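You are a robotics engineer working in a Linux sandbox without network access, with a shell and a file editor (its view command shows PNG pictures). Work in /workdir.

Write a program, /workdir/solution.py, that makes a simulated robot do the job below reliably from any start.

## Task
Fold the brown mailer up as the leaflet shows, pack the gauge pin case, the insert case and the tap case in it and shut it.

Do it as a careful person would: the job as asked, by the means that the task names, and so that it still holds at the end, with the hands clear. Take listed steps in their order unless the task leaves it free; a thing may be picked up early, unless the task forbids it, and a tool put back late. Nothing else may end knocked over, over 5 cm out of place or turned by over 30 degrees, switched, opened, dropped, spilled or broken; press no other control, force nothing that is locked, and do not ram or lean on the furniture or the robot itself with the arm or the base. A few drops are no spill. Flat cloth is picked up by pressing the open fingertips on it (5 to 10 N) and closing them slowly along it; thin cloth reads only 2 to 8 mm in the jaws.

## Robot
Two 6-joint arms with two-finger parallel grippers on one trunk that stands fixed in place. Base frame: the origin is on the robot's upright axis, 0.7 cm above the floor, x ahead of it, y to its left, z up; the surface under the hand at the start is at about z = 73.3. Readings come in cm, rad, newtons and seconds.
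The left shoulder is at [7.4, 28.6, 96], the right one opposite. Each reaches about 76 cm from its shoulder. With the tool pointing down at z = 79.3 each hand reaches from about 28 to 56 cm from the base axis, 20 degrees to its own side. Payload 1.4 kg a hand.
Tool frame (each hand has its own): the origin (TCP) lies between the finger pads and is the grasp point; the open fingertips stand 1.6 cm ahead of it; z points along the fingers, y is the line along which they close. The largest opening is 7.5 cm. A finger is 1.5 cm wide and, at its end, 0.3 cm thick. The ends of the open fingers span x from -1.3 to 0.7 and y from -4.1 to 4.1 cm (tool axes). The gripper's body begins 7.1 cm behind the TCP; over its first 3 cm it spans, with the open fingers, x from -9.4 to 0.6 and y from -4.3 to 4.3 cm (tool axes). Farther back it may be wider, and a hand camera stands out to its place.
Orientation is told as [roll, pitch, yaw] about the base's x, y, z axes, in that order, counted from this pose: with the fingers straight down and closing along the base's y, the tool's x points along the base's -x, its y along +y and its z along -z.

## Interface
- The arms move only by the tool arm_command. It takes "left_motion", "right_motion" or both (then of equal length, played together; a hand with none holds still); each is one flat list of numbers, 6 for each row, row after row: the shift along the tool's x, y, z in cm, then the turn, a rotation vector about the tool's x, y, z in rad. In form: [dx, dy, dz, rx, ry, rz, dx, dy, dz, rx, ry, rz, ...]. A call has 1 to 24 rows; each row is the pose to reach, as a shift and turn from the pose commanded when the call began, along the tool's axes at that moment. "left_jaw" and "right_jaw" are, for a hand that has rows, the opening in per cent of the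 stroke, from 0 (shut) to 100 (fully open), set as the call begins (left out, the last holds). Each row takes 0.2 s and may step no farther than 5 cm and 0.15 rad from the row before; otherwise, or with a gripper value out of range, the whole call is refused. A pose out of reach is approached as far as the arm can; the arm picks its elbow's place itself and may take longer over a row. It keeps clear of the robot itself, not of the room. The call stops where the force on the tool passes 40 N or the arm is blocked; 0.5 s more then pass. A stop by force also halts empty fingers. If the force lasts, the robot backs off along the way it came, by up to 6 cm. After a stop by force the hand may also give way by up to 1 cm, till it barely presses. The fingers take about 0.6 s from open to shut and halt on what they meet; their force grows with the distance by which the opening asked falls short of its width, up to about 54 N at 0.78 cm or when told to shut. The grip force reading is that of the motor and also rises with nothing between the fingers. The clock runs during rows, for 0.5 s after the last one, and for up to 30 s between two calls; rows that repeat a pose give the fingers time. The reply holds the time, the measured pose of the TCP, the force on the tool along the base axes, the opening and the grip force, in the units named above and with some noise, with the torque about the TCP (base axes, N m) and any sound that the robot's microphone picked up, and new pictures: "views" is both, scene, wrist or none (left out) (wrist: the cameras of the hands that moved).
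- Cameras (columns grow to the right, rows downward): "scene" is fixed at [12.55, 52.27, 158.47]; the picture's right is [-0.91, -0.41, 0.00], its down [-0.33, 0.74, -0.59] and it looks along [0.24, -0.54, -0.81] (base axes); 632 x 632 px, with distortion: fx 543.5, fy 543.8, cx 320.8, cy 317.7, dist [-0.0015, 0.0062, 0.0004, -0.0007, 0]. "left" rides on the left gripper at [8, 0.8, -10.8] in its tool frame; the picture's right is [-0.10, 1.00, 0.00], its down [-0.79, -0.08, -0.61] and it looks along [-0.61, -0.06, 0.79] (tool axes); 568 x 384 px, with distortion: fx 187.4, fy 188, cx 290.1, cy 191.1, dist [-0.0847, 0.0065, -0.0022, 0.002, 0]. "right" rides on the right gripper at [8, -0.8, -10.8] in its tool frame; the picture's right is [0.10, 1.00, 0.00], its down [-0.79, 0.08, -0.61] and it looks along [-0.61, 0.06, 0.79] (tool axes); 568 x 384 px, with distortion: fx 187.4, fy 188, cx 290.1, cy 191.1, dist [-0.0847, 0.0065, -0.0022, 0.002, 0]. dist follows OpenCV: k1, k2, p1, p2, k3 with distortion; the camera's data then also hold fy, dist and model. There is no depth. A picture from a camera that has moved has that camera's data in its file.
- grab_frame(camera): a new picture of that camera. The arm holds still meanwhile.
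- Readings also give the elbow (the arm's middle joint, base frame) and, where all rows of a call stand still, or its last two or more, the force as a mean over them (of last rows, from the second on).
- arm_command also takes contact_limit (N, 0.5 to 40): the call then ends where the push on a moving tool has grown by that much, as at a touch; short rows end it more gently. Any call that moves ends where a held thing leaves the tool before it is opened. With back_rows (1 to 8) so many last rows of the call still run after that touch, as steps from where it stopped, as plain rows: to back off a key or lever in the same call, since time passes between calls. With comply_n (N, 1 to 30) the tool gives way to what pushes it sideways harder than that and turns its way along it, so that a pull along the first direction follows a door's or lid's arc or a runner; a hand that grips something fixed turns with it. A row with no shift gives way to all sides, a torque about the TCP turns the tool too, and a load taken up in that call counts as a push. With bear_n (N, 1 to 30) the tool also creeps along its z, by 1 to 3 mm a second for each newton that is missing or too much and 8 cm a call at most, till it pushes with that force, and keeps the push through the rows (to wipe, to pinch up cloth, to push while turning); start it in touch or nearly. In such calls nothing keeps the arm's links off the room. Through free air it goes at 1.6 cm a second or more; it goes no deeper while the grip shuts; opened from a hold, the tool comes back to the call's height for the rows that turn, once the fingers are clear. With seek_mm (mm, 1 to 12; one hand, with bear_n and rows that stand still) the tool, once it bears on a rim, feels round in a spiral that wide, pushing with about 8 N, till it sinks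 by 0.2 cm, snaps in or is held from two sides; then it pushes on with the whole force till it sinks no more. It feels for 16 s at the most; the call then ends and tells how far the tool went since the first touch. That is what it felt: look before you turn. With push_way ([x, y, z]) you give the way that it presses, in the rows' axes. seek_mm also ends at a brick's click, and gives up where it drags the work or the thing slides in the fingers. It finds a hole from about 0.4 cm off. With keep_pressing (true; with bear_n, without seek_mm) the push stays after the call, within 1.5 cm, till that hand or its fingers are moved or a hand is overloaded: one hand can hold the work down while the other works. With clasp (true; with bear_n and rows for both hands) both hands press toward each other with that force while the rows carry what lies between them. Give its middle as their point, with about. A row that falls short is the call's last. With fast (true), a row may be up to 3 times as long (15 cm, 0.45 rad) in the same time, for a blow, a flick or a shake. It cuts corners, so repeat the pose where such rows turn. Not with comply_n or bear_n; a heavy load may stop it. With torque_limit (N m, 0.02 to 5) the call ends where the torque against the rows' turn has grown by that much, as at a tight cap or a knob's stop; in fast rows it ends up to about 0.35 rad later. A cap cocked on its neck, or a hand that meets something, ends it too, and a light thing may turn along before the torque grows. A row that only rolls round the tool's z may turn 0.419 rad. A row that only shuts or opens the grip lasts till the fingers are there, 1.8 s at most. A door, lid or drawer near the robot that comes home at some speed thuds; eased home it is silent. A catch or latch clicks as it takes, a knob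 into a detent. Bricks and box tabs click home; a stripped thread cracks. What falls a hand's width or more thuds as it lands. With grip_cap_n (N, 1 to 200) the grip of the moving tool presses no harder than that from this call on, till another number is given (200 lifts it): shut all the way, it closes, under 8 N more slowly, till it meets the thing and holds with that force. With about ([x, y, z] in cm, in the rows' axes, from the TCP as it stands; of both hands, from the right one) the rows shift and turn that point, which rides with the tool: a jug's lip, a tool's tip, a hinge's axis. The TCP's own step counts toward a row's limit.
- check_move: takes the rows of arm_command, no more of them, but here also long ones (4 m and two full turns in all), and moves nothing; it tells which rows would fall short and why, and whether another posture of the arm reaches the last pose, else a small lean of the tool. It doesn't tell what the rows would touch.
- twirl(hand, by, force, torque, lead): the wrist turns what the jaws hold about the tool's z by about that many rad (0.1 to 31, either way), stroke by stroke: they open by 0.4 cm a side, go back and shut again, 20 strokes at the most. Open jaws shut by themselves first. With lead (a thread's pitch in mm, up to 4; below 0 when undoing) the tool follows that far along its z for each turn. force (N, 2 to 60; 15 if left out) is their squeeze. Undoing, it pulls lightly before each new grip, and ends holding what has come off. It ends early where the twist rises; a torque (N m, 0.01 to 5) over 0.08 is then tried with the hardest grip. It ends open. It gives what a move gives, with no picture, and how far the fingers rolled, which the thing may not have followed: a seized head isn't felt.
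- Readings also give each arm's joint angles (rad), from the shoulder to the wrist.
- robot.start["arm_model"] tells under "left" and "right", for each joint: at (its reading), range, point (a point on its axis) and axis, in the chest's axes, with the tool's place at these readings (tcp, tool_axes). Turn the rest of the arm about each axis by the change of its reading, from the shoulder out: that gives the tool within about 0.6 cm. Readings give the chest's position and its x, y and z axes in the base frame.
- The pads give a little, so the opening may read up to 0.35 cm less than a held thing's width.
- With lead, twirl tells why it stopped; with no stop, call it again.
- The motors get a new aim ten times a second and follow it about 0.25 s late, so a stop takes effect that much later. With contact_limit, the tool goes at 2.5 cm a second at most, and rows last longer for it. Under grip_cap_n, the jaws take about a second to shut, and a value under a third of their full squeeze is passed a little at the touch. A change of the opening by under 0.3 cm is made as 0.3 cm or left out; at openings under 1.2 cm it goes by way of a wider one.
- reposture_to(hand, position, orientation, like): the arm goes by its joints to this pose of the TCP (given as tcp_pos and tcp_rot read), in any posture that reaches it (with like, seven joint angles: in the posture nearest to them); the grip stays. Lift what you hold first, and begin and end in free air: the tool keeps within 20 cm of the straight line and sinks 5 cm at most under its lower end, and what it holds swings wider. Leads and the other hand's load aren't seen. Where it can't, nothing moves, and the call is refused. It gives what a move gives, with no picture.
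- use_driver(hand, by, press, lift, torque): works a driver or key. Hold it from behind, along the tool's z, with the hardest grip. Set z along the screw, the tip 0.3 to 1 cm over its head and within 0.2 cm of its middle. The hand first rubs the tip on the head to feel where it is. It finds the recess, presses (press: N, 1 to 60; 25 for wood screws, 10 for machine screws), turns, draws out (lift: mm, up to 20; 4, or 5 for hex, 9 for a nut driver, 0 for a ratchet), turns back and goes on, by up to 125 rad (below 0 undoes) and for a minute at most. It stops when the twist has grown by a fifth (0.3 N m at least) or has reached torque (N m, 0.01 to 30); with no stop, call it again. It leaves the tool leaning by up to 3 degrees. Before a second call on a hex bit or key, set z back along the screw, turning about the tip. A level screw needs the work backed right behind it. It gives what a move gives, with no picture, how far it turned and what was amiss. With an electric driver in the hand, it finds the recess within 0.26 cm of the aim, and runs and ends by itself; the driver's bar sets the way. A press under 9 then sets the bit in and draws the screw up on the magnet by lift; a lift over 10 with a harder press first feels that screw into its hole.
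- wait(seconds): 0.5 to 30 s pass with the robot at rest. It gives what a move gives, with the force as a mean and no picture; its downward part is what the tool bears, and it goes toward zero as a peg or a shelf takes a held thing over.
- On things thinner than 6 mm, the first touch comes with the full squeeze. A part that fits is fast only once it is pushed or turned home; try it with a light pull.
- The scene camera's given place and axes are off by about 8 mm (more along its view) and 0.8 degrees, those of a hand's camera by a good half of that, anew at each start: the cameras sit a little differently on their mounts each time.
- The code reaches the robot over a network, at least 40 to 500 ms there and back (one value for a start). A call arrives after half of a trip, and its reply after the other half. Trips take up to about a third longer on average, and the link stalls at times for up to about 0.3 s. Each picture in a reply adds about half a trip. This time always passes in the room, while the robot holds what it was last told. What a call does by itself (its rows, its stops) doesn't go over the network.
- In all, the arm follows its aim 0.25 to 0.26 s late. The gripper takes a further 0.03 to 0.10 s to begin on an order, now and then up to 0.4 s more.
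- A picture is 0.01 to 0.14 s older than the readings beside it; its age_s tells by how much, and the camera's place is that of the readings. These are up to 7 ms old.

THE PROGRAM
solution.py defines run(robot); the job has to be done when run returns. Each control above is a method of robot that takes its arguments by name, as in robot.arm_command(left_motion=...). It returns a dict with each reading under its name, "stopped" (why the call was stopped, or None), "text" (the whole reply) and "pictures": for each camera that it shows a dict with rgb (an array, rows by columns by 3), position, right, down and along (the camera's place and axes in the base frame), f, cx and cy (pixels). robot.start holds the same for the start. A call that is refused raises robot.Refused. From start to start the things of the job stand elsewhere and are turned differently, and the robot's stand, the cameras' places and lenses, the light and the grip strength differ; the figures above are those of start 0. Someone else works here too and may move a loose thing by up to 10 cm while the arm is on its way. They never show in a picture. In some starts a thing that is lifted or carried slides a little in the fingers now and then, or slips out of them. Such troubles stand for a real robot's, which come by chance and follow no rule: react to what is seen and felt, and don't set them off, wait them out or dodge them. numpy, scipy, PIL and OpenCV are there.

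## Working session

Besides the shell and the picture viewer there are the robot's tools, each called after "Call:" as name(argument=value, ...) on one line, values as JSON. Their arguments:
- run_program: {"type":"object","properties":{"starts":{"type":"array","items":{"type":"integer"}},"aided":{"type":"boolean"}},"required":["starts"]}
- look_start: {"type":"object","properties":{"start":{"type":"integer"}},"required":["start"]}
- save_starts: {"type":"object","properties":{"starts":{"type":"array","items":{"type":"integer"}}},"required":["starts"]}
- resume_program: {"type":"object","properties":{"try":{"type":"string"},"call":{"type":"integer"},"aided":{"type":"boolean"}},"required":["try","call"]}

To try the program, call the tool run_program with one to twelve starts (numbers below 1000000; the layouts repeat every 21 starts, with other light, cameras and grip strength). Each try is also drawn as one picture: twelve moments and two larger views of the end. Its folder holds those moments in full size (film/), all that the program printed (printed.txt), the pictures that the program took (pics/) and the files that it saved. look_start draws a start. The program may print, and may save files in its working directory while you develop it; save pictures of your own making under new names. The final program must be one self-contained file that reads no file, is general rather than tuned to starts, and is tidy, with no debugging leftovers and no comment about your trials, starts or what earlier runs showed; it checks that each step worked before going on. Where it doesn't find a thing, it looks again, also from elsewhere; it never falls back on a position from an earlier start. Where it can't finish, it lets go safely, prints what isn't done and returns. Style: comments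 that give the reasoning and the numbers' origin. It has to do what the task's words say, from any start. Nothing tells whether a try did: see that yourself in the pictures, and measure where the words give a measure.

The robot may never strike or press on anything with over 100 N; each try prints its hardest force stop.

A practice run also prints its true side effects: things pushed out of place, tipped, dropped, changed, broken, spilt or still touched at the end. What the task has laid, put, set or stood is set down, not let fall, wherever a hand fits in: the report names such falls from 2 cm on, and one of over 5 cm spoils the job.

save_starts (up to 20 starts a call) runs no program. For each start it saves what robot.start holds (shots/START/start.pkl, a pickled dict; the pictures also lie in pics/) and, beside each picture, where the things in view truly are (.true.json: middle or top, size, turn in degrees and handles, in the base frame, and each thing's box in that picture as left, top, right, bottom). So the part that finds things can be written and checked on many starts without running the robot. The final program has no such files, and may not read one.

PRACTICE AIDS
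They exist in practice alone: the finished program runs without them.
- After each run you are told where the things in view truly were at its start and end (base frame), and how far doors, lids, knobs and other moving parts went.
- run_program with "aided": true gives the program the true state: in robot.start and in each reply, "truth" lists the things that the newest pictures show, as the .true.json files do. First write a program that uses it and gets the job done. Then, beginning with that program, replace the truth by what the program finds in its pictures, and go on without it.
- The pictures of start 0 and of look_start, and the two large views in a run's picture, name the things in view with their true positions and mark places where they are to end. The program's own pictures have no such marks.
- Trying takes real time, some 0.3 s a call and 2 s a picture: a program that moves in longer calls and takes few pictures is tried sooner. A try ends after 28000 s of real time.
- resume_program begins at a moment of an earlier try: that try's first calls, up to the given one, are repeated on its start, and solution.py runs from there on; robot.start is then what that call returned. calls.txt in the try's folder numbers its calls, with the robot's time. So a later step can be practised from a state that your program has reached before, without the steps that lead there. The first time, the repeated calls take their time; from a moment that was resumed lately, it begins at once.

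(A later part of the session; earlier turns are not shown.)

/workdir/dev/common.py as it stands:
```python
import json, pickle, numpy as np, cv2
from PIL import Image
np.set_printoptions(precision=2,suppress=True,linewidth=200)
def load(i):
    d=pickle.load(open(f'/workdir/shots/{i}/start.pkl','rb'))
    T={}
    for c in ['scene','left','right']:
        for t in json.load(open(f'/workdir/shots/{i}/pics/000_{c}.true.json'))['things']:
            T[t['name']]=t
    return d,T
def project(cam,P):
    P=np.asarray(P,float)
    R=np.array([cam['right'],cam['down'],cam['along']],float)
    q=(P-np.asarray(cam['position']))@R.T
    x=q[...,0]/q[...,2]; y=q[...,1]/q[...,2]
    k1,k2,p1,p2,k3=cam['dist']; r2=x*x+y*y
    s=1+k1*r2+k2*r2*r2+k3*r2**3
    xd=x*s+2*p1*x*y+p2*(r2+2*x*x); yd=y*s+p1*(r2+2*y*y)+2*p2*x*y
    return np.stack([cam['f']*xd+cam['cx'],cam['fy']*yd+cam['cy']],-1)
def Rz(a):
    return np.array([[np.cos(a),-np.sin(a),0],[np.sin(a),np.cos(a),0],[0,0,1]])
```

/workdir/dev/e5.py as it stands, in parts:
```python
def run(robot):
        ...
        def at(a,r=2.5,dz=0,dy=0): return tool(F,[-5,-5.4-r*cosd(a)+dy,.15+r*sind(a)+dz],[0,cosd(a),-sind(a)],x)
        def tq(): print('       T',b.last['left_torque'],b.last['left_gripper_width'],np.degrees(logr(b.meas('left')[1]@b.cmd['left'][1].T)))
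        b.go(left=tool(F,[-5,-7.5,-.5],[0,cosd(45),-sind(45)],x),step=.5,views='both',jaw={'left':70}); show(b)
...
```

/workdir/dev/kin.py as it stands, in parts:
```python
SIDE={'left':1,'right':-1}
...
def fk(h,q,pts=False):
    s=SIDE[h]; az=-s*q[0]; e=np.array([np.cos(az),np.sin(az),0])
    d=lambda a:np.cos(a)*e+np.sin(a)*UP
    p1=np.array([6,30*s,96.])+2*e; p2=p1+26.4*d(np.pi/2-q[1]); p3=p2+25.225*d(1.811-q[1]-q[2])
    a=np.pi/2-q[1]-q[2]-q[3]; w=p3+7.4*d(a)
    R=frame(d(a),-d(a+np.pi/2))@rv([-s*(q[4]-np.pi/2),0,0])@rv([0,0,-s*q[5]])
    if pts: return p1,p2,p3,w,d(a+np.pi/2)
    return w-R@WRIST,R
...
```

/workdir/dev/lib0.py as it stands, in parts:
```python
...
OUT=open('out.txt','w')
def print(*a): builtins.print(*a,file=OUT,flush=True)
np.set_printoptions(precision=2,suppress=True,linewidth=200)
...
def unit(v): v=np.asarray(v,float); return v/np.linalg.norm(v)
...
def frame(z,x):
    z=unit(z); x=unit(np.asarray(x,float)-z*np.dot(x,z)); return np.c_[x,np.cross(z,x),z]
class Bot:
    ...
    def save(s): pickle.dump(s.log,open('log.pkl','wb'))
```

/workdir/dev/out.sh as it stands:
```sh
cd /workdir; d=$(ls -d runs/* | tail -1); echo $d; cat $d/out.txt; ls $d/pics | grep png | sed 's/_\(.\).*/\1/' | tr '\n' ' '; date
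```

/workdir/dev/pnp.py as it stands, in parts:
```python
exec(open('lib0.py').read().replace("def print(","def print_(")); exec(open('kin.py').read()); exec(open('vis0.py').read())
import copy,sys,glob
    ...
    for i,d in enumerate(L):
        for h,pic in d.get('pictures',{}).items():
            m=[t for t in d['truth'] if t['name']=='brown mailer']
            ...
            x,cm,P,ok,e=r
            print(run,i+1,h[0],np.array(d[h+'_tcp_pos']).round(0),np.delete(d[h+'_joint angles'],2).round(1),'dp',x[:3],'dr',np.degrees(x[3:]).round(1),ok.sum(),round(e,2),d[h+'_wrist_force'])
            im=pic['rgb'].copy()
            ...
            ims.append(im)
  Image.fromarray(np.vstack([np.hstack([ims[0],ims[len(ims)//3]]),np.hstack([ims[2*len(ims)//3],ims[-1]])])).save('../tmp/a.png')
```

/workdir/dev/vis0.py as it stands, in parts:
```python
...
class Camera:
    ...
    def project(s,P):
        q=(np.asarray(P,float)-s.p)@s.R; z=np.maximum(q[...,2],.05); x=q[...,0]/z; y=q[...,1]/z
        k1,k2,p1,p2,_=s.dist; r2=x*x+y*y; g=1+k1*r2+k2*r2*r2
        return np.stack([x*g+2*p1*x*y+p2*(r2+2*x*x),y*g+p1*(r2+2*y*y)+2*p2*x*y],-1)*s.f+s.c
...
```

```bash
sh /workdir/dev/out.sh
```

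```text
runs/010_start14
1 r tip [ 40.75 -21.45  84.2 ] err [ 0.5 -0.2 -0.4] F [3.5, 0.2, -1.2]
2 l tip [32.67  8.31 73.77] err [-0.3 -0.1 -0.2] F [0.4, 0.4, 3.1]
    >>  [39.5, 1.3, 74.6] -102.0 0 FW=1
3 l tip [32.96  8.66 74.29] err [-0.1  0.2  0.1] F [-2.6, 1.1, 1.5]
    >>  [39.5, 1.3, 74.6] -102.0 0 FW=4
4 l tip [32.54  8.91 75.36] err [-0.8  0.5 -0. ] F [-13.0, 2.3, 5.6]
    >>  [39.1, 1.3, 74.6] -102.0 0 FW=20
       T [-0.49, -0.58, 0.19] 1.66 [-0.18 -0.76  1.9 ]
5 l tip [32.55  8.91 75.37] err [-0.8  0.5 -0. ] F [-13.1, 1.9, 5.3]
    >> 45 [39.1, 1.3, 74.6] -102.0 0 FW=20
       T [-0.52, -0.65, 0.25] 1.63 [-0.18 -0.76  1.9 ]
6 l tip [35.24  7.81 76.75] err [ 1.3 -0.4  0.9] F [-0.5, -0.4, -0.9]
    >> 60 [40.5, 0.6, 74.6] -103.0 0 FW=54
       T [-0.22, -0.33, 0.04] 0.26 [-1.35 -5.    1.62]
7 l tip [33.89  8.11 76.8 ] err [ 0.4 -0.2  0.3] F [1.4, -1.5, -0.2]
    >> back10 [39.2, 0.7, 74.6] -104.0 0 FW=49
       T [0.02, -0.06, -0.02] 0.26 [-0.32 -0.56  0.41]
8 l tip [33.84  8.31 76.74] err [ 0.3 -0.  -0.1] F [1.1, -2.3, -2.4]
    >> open [40.1, 0.5, 74.6] -105.0 0 FW=26
       T [-0.03, -0.07, 0.07] 5.22 [-0.11 -0.44  0.41]
9 l tip [37.18  6.65 77.96] err [ 1.5 -0.2  1.9] F [-4.6, 3.3, 5.9]
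    >> 75 [42.0, -0.8, 74.6] -105.0 0 FW=70 LBE=1
       T [0.13, -0.4, 0.22] 0.26 [-0.5  -5.68  1.48]
10 l tip [37.97  6.47 78.02] err [ 1.6 -0.3  1.9] F [-3.0, 3.3, 5.0]
    >> 90 [42.1, -0.8, 74.6] -105.0 0 FW=85 LBE=1
       T [0.05, -0.33, 0.15] 0.26 [ 0.06 -5.7   0.76]
11 l tip [37.42  6.43 78.1 ] err [ 1.6 -0.4  1. ] F [3.9, -3.2, 3.9]
    >> back10 [41.8, -0.8, 74.6] -106.0 0 FW=78 LBE=1
       T [0.18, -0.14, -0.04] 0.26 [ 0.41 -3.1  -0.23]
12 l tip [36.32  6.69 77.39] err [ 0.5 -0.2  0. ] F [2.3, -1.6, -0.2]
    >> open [42.8, -1.2, 74.6] -107.0 0 FW=43 LBE=1
       T [0.05, -0.08, 0.0] 5.22 [-0.04 -0.79 -0.31]
14 l tip [36.32  6.69 77.39] err [ 0.5 -0.2  0. ] F [3.6, -1.8, -0.9]
    >> waited [42.8, -1.2, 74.6] -107.0 0 FW=43 LBE=1
15 l tip [39.54  5.16 78.74] err [0.2 0.1 2.7] F [-6.5, 4.0, 8.0]
    >> 95 [42.7, -1.9, 74.6] -106.0 0 FW=94 LBE=1
       T [-0.15, -0.06, 0.07] 0.26 [ 0.28 -1.89  1.05]
16 l tip [40.38  4.99 78.53] err [0.4 0.1 2.6] F [-7.5, 5.0, 7.1]
    >> 110 [42.7, -1.9, 74.6] -106.0 0 FW=109 LBE=1
       T [-0.05, -0.15, 0.11] 0.26 [ 0.43 -2.35  0.58]
17 l tip [39.79  5.13 78.74] err [0.3 0.1 1.7] F [6.0, -5.6, 7.7]
    >> back10 [42.5, -1.8, 74.6] -107.0 0 FW=101 LBE=1
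       T [0.23, -0.03, -0.02] 0.26 [ 0.66 -0.59 -0.2 ]
18 l tip [39.47  5.19 78.01] err [-0.1  0.1  0.7] F [-2.8, 1.0, 0.7]
    >> open [43.6, -2.2, 74.6] -109.0 0 FW=58 LBE=1
       T [0.06, 0.01, 0.04] 5.29 [ 0.45 -0.47 -0.09]
019l 019s 021l 021s 022l 022s 023l 023s 024s 025s 026s 027l 027s 028s 029s 030s 031l 031s 034s 035s 036s 037s 038l 038s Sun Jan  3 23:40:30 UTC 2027
```

```bash
cd /workdir
cd dev; cat > geo.py <<'E'
def boxv(x,y,z): return np.array([[a,b,c] for a in x for b in y for c in z],float)
def cylv(a,b,r,n=12):
    a=np.array(a,float);b=np.array(b,float); z=unit(b-a); R=frame(z,np.eye(3)[np.argmin(abs(z))])
    c=np.array([[np.cos(t),np.sin(t),0] for t in np.arange(n)*2*np.pi/n])*r@R.T
    return np.r_[a+c,b+c]
# finger sections: z, xmin, xmax, thickness
FS=[(1.6,-.45,.55,.2),(1.3,-.8,.6,.32),(-.8,-2.8,.6,.65),(-3.2,-5.6,.6,1.5),(-5,-9.2,.6,2.2),(-6.5,-9.4,.6,2.2)]
def finger_parts(s):
    return [np.r_[boxv(a[1:3],(0,s*a[3]),[a[0]]),boxv(b[1:3],(0,s*b[3]),[b[0]])] for a,b in zip(FS,FS[1:])]
def hand_parts(h):
    s=SIDE[h]; Rc=frame([-.61,-.06*s,.79],[-.1*s,1,0]); c=np.array([8,.8*s,-10.8])
    return [boxv((-9.4,.6),(-4.3,4.3),(-8.7,-6.8)),cylv([-4.4,0,-8.5],[-4.4,0,-19.5],2.9),cylv([-2,0,-12.5],c-1.2*Rc[:,2],.65,4),boxv((-1.1,1.1),(-1.1,1.1),(-2.3,-.1))@Rc.T+c,boxv((-9.4,-7.3),(-1.5,1.5),(-11.5,-8.7))]
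def arm_parts(h,q,w):
    p1,p2,p3,W,o=fk(h,q,True); p,R=fk(h,q); n=np.cross(o,unit(W-p3))
    f=unit(p3-p2); u=np.cross(f,n); u*=np.sign(u[2]); k=p2+6*(np.cos(.24)*u+np.sin(.24)*f)
    P=[cylv(p1,p2,3.1),cylv(p2-4.3*n,p2+4.3*n,3.3),np.r_[cylv(p2-4.3*n,p2+4.3*n,3.3),cylv(k-4*n,k+4*n,2.5)],cylv(k,p3,3.0),cylv(p3-3.4*n,p3+3.4*n,3),cylv(W+3*o,W+9*o,2.9),cylv(p3,W+4*o,2.2)]
    P+=[v@R.T+p for v in hand_parts(h)]
    for s in (1,-1): P+=[(v+[0,s*w/2,0])@R.T+p for v in finger_parts(s)]
    return P
CHEST=boxv((-10,14),(-42,42),(84.5,89.3))
E
cat > t.py <<'E'
exec(open('lib0.py').read().replace("def print(","def print_(")); exec(open('kin.py').read()); exec(open('vis0.py').read()); exec(open('geo.py').read())
from PIL import Image
from common import load
D=[pickle.load(open('../runs/003_start20/log.pkl','rb'))[8],pickle.load(open('../runs/008_start20/log.pkl','rb'))[6],load(13)[0],load(10)[0]]
ims=[]
for d in D:
    cam=Camera(d['pictures']['scene']); im=cv2.resize((255*(cam.rgb/255)**.6).astype('uint8'),None,fx=1.4,fy=1.4)
    for v in [CHEST]+[v for h in SIDE for v in arm_parts(h,np.delete(d[h+'_joint angles'],2),d[h+'_gripper_width'])]:
        cv2.polylines(im,[cv2.convexHull(np.int32(np.clip(cam.project(v)*1.4,-5000,5000)))],True,(0,255,0),1)
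    ims.append(im)
Image.fromarray(np.vstack([np.hstack(ims[:2]),np.hstack(ims[2:])])).save('../tmp/a.png')
E
python3 t.py
```

```text
(no output)
```

View /workdir/tmp/a.png

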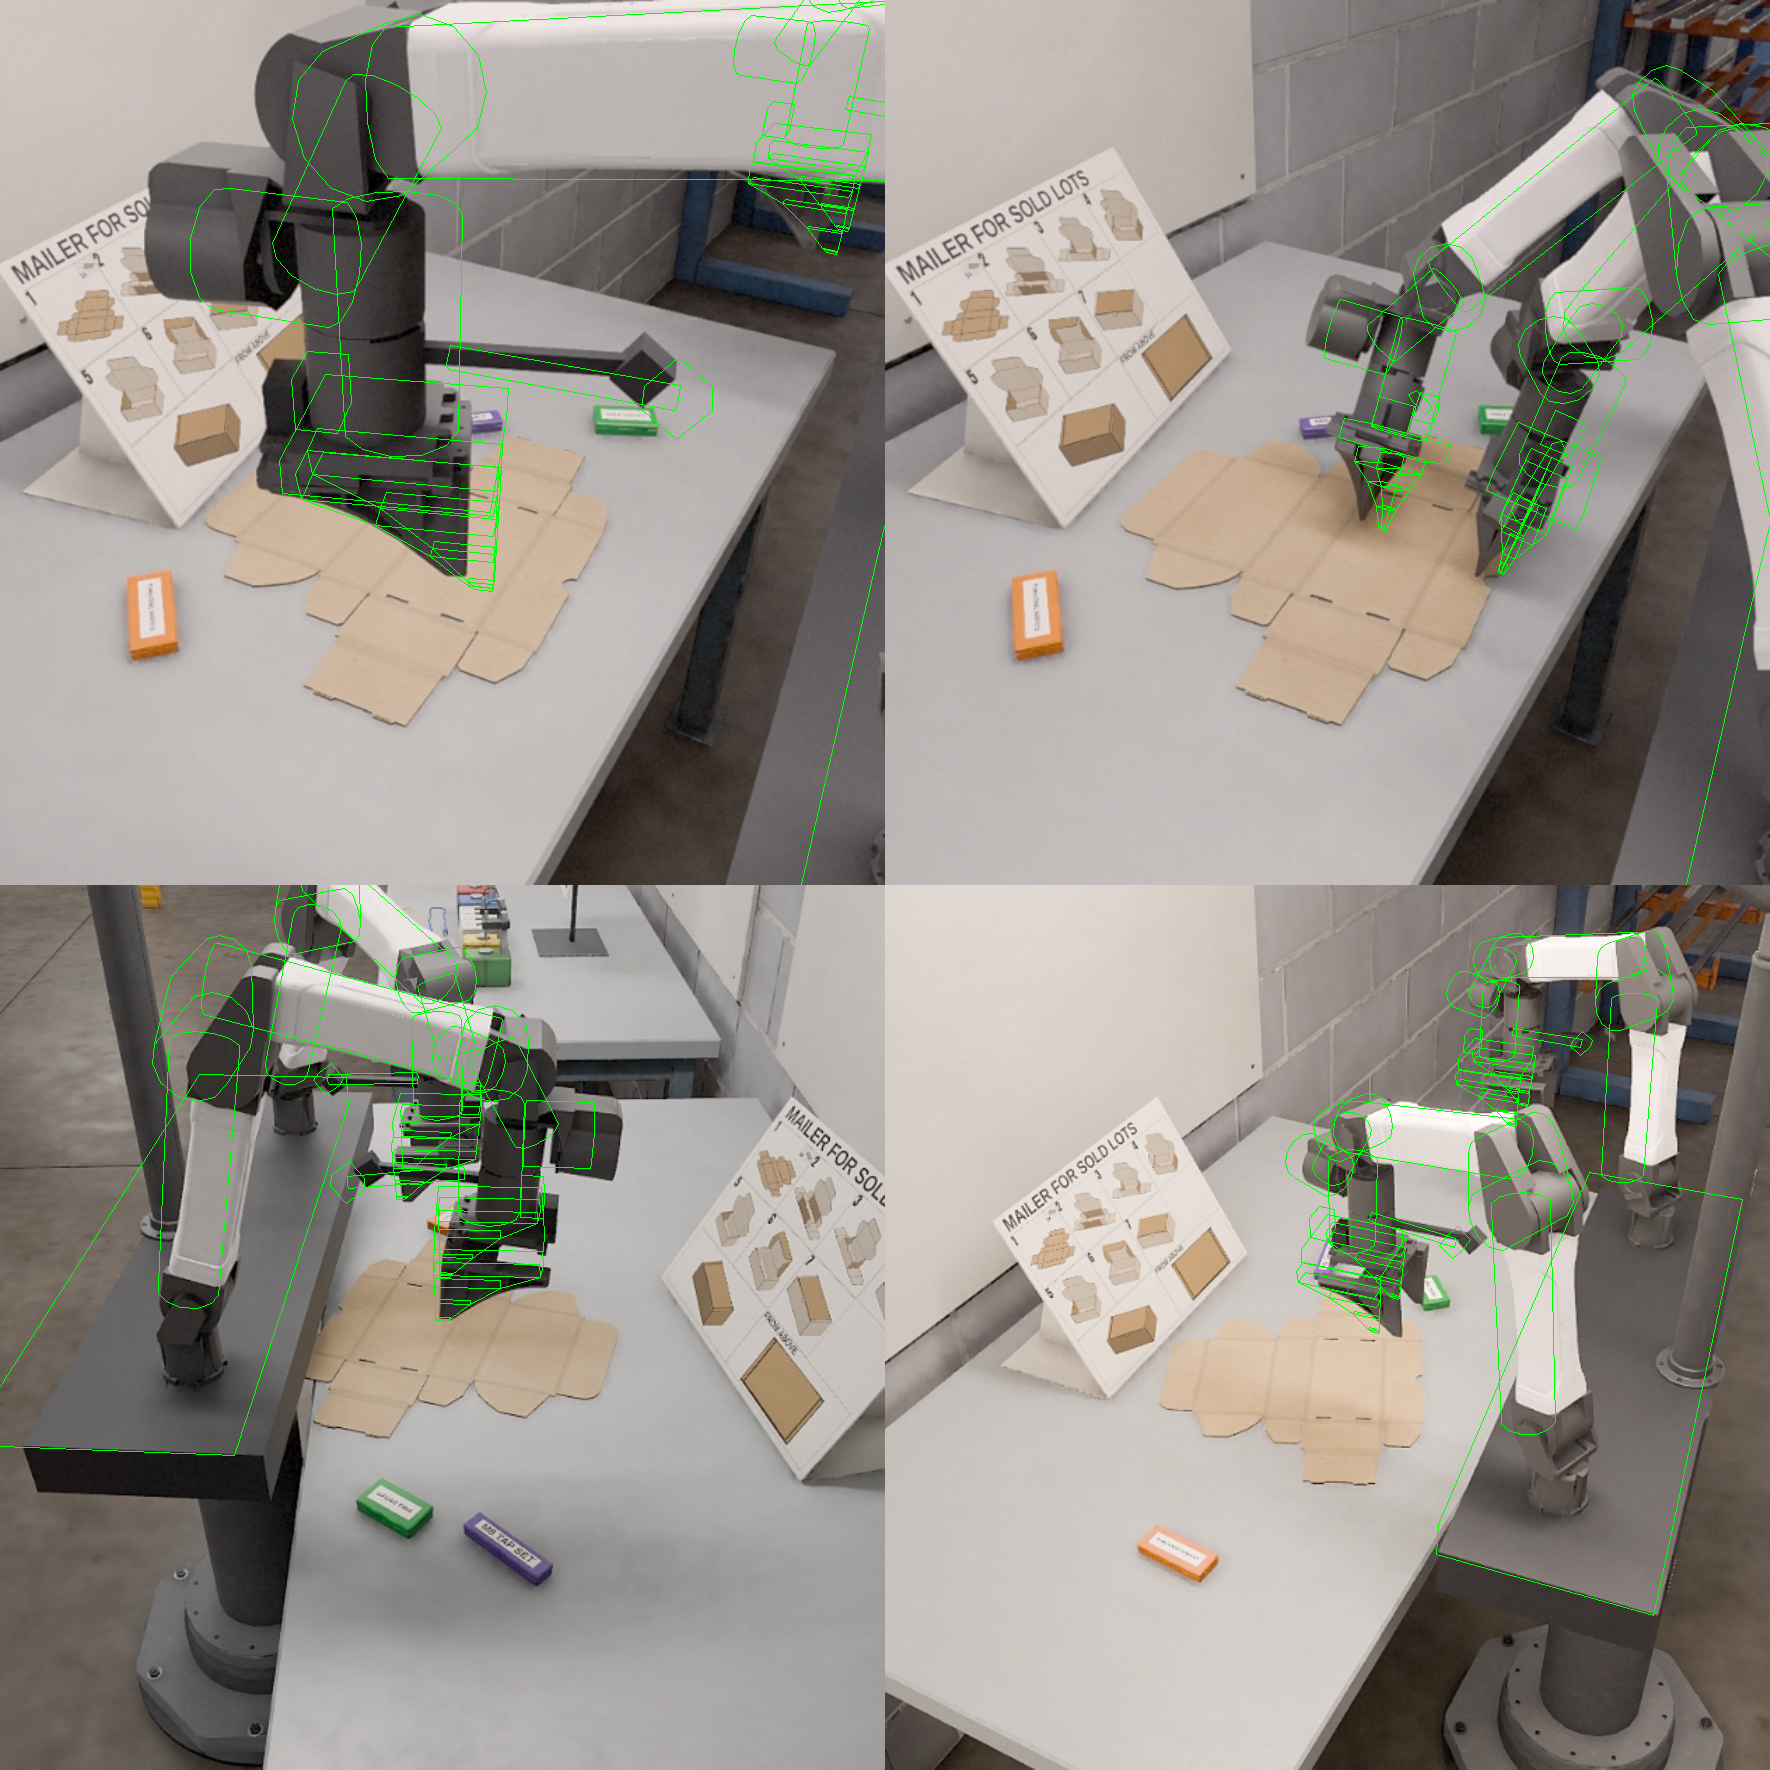

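```bash
cd /workdir && ls -la . dev runs && cat dev/lib0.py dev/kin.py dev/aid.py dev/mk.py
```

```text
.:
total 48
drwxr-xr-x  9 agent agent 4096 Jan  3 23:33 .
drwxr-xr-x 22 root  root  4096 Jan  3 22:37 ..
drwxr-xr-x  2 agent agent 4096 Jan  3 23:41 dev
drwxr-xr-x  2 agent agent 4096 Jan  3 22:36 pics
drwxr-xr-x  9 agent agent 4096 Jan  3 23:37 runs
drwxr-xr-x 43 agent agent 4096 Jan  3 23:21 shots
-rw-r--r--  1 agent agent 7065 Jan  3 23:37 solution.py
drwxr-xr-x  2 agent agent 4096 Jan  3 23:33 src
drwxr-xr-x  3 agent agent 4096 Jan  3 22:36 start0
drwxr-xr-x  2 agent agent 4096 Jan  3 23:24 tmp

dev:
total 84
drwxr-xr-x 2 agent agent 4096 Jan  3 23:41 .
drwxr-xr-x 9 agent agent 4096 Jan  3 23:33 ..
-rw-r--r-- 1 agent agent 1019 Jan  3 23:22 aid.py
-rw-r--r-- 1 agent agent  873 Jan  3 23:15 common.py
-rw-r--r-- 1 agent agent  925 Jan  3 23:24 dry.py
-rw-r--r-- 1 agent agent 1395 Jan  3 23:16 e1.py
-rw-r--r-- 1 agent agent 1381 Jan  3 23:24 e2.py
-rw-r--r-- 1 agent agent 1105 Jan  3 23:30 e3.py
-rw-r--r-- 1 agent agent 1524 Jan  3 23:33 e4.py
-rw-r--r-- 1 agent agent 1282 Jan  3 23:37 e5.py
-rw-r--r-- 1 agent agent 1456 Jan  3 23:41 geo.py
-rw-r--r-- 1 agent agent 1496 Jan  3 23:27 kin.py
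-rw-r--r-- 1 agent agent 2692 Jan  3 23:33 lib0.py
-rw-r--r-- 1 agent agent  513 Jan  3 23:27 mk.py
-rw-r--r-- 1 agent agent  767 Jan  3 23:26 mont.py
-rw-r--r-- 1 agent agent  132 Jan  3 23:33 out.sh
-rw-r--r-- 1 agent agent    0 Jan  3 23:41 out.txt
-rw-r--r-- 1 agent agent 1558 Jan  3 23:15 outline.py
-rw-r--r-- 1 agent agent 2837 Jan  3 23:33 pnp.py
-rw-r--r-- 1 agent agent  810 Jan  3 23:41 t.py
-rw-r--r-- 1 agent agent 1628 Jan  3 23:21 top.py
-rw-r--r-- 1 agent agent 2215 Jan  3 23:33 vis0.py

runs:
total 36
drwxr-xr-x 9 agent agent 4096 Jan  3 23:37 .
drwxr-xr-x 9 agent agent 4096 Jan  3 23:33 ..
drwxr-xr-x 4 agent agent 4096 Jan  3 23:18 003_start20
drwxr-xr-x 4 agent agent 4096 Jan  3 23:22 005_start20
drwxr-xr-x 4 agent agent 4096 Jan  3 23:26 006_start20
drwxr-xr-x 4 agent agent 4096 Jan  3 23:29 007_start20
drwxr-xr-x 4 agent agent 4096 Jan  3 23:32 008_start20
drwxr-xr-x 4 agent agent 4096 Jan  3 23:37 009_start14
drwxr-xr-x 4 agent agent 4096 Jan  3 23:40 010_start14
import numpy as np, cv2, pickle, time
from scipy.spatial.transform import Rotation as Rot
import builtins
OUT=open('out.txt','w')
def print(*a): builtins.print(*a,file=OUT,flush=True)
np.set_printoptions(precision=2,suppress=True,linewidth=200)
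R0=np.diag([-1.,1,-1])
def rv(v): return Rot.from_rotvec(v).as_matrix()
def logr(R): return Rot.from_matrix(R).as_rotvec()
def Rz(a): return rv([0,0,a])
def unit(v): v=np.asarray(v,float); return v/np.linalg.norm(v)
def rpy(e): return Rot.from_euler('xyz',e).as_matrix()@R0
def frame(z,x):
    z=unit(z); x=unit(np.asarray(x,float)-z*np.dot(x,z)); return np.c_[x,np.cross(z,x),z]
class Bot:
    def __init__(s,robot):
        s.r=robot; s.last=robot.start; s.log=[]
        s.cmd={h:s.meas(h) for h in ('left','right')}
    def meas(s,h): return np.array(s.last[h+'_tcp_pos'],float),rpy(s.last[h+'_tcp_rot'])
    def go(s,step=3.0,turn=0.12,views=None,jaw={},opts={},**paths):
        rows={}
        for h,ws in paths.items():
            if isinstance(ws,tuple): ws=[ws]
            p,R=s.cmd[h]; out=[]
            for q,Q in ws:
                q=np.asarray(q,float); Q=R if Q is None else Q
                w=logr(R.T@Q); n=max(1,int(np.ceil(max(np.linalg.norm(q-p)/step,np.linalg.norm(w)/turn))))
                out+=[(p+(q-p)*k/n,R@rv(w*k/n)) for k in range(1,n+1)]
                p,R=q,Q
            rows[h]=out
            for o in out:
                if ik(h,*o)[1]<0: raise RuntimeError(f'unreachable {h} {o[0]} {ik(h,*o)}')
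        n=max(map(len,rows.values()))
        for h in rows: rows[h]+=[rows[h][-1]]*(n-len(rows[h]))
        for i in range(0,n,24):
            kw=dict(opts)
            for h in rows:
                p,R=s.cmd[h]
                kw[h+'_motion']=[float(x) for q,Q in rows[h][i:i+24] for x in np.r_[R.T@(q-p),logr(R.T@Q)]]
                if h in jaw: kw[h+'_jaw']=jaw[h]
                s.cmd[h]=rows[h][i:i+24][-1]
            if views and i+24>=n: kw['views']=views
            s.last=s.r.arm_command(**kw)
            s.note(list(rows))
            if s.last['stopped']: print('   STOP',s.last['stopped']); break
        return s.last
    def note(s,hs):
        d=dict(s.last); d['cmd']=dict(s.cmd); s.log.append(d)
        for h in hs:
            p,R=s.meas(h); q,Q=s.cmd[h]
            print(len(s.log),h[0],'tip',(p+1.6*R[:,2]).round(2),'err',(p-q).round(1),'F',s.last[h+'_wrist_force'],*[l for l in s.last['text'].split('\n') if not l.startswith(('left_','right_','left j','right j','time','chest','stop'))])
    def grab(s,c):
        d=s.r.grab_frame(camera=c); e=dict(s.last); e.update(d); e['cmd']=dict(s.cmd); s.log.append(e); return d
    def save(s): pickle.dump(s.log,open('log.pkl','wb'))
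SIDE={'left':1,'right':-1}
QLO=np.array([-2.58,-1.535,0.035,-1.535,0.035,-2.059]); QHI=np.array([3.01,2.059,3.054,1.535,3.106,2.059])
WRIST=np.array([-4.4,0,-16.63]); UP=np.array([0,0,1.])
def fk(h,q,pts=False):
    s=SIDE[h]; az=-s*q[0]; e=np.array([np.cos(az),np.sin(az),0])
    d=lambda a:np.cos(a)*e+np.sin(a)*UP
    p1=np.array([6,30*s,96.])+2*e; p2=p1+26.4*d(np.pi/2-q[1]); p3=p2+25.225*d(1.811-q[1]-q[2])
    a=np.pi/2-q[1]-q[2]-q[3]; w=p3+7.4*d(a)
    R=frame(d(a),-d(a+np.pi/2))@rv([-s*(q[4]-np.pi/2),0,0])@rv([0,0,-s*q[5]])
    if pts: return p1,p2,p3,w,d(a+np.pi/2)
    return w-R@WRIST,R
def ik(h,p,R):
    s=SIDE[h]; w=p+R@WRIST-[6,30*s,96.]; az=np.arctan2(w[1],w[0])
    e=np.array([np.cos(az),np.sin(az),0]); z=R[:,2]
    a=np.arctan2(z@e,-z[2])-np.pi/2
    d=lambda a:np.cos(a)*e+np.sin(a)*UP
    L=frame(d(a),-d(a+np.pi/2)).T@R
    q5=np.pi/2-s*np.arctan2(-L[1,2],L[2,2]); q6=-s*np.arctan2(-L[0,1],L[0,0])
    u=w-2*e-7.4*d(a); r=np.linalg.norm(u)
    c=(r*r-26.4**2-25.225**2)/(2*26.4*25.225); b=np.arccos(np.clip(c,-1,1))
    e1=np.arctan2(u[2],u@e)+np.arctan2(25.225*np.sin(b),26.4+25.225*np.cos(b))
    q2=np.pi/2-e1; q3=1.811-q2-(e1-b); q=np.array([-s*az,q2,q3,np.pi/2-a-q2-q3,q5,q6])
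    return q,min((q-QLO).min(),(QHI-q).min(),(51.6-r)/20)
def jac(h,q,off=(0,0,0)):
    p,R=fk(h,q); J=np.zeros((6,6)); off=np.asarray(off,float)
    for j in range(6):
        d=np.zeros(6); d[j]=1e-5; p2,R2=fk(h,q+d); J[:,j]=np.r_[(p2+R2@off-p-R@off)/100,logr(R2@R.T)]/1e-5
    return J
def truth(b):
    T={t['name'].replace('brown mailer ',''):t for t in b.last['truth']}
    b.T=getattr(b,'T',{}); b.T.update(T); return T
def short(n): return ''.join(w[0] for w in n.split()).upper() if n!='lid' else 'LID'
def show(b,tag=''):
    T=truth(b); m=T.get('brown mailer',{})
    print('    >>',tag,m.get('centre'),m.get('yaw'),m.get('tilt'),' '.join(f"{short(n)}={t['now']:.0f}" for n,t in sorted(T.items()) if 'now' in t and abs(t['now'])>=1))
def mframe(b):
    T=truth(b); m=T['brown mailer']; return np.array(m['centre'])-[0,0,.15],Rz(np.radians(m['yaw']))
def tool(F,tip,z,x):
    R=F[1]@frame(z,x); return F[0]+F[1]@np.asarray(tip,float)-1.6*R[:,2],R
def settle(b,h,T,n=3,tol=.1,**kw):
    b.go(**{h:[T,T]},**kw)
    for k in range(n):
        p,R=b.meas(h); e=T[0]+1.6*T[1][:,2]-p-1.6*R[:,2]
        if np.linalg.norm(e)<tol: break
        c=(b.cmd[h][0]+e,b.cmd[h][1]); b.go(**{h:[c,c]})
    return b.cmd[h][0]-T[0]
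def sind(a): return np.sin(np.radians(a))
def cosd(a): return np.cos(np.radians(a))
# usage: mk.py exp.py [run call]  -> solution.py with the commanded poses of that moment embedded
import sys,glob,pickle,numpy as np
s=''.join(open(f).read() for f in ['lib0.py','kin.py','aid.py'])
if len(sys.argv)>2:
    L=pickle.load(open(glob.glob(f'../runs/{int(sys.argv[2]):03d}_*')[0]+'/log.pkl','rb')); c=L[int(sys.argv[3])-1]['cmd']
    s+='CMD={'+','.join(f"'{h}':(np.array({c[h][0].tolist()}),np.array({c[h][1].tolist()}))" for h in c)+'}\n'
open('../solution.py','w').write(s+open(sys.argv[1]).read())
```

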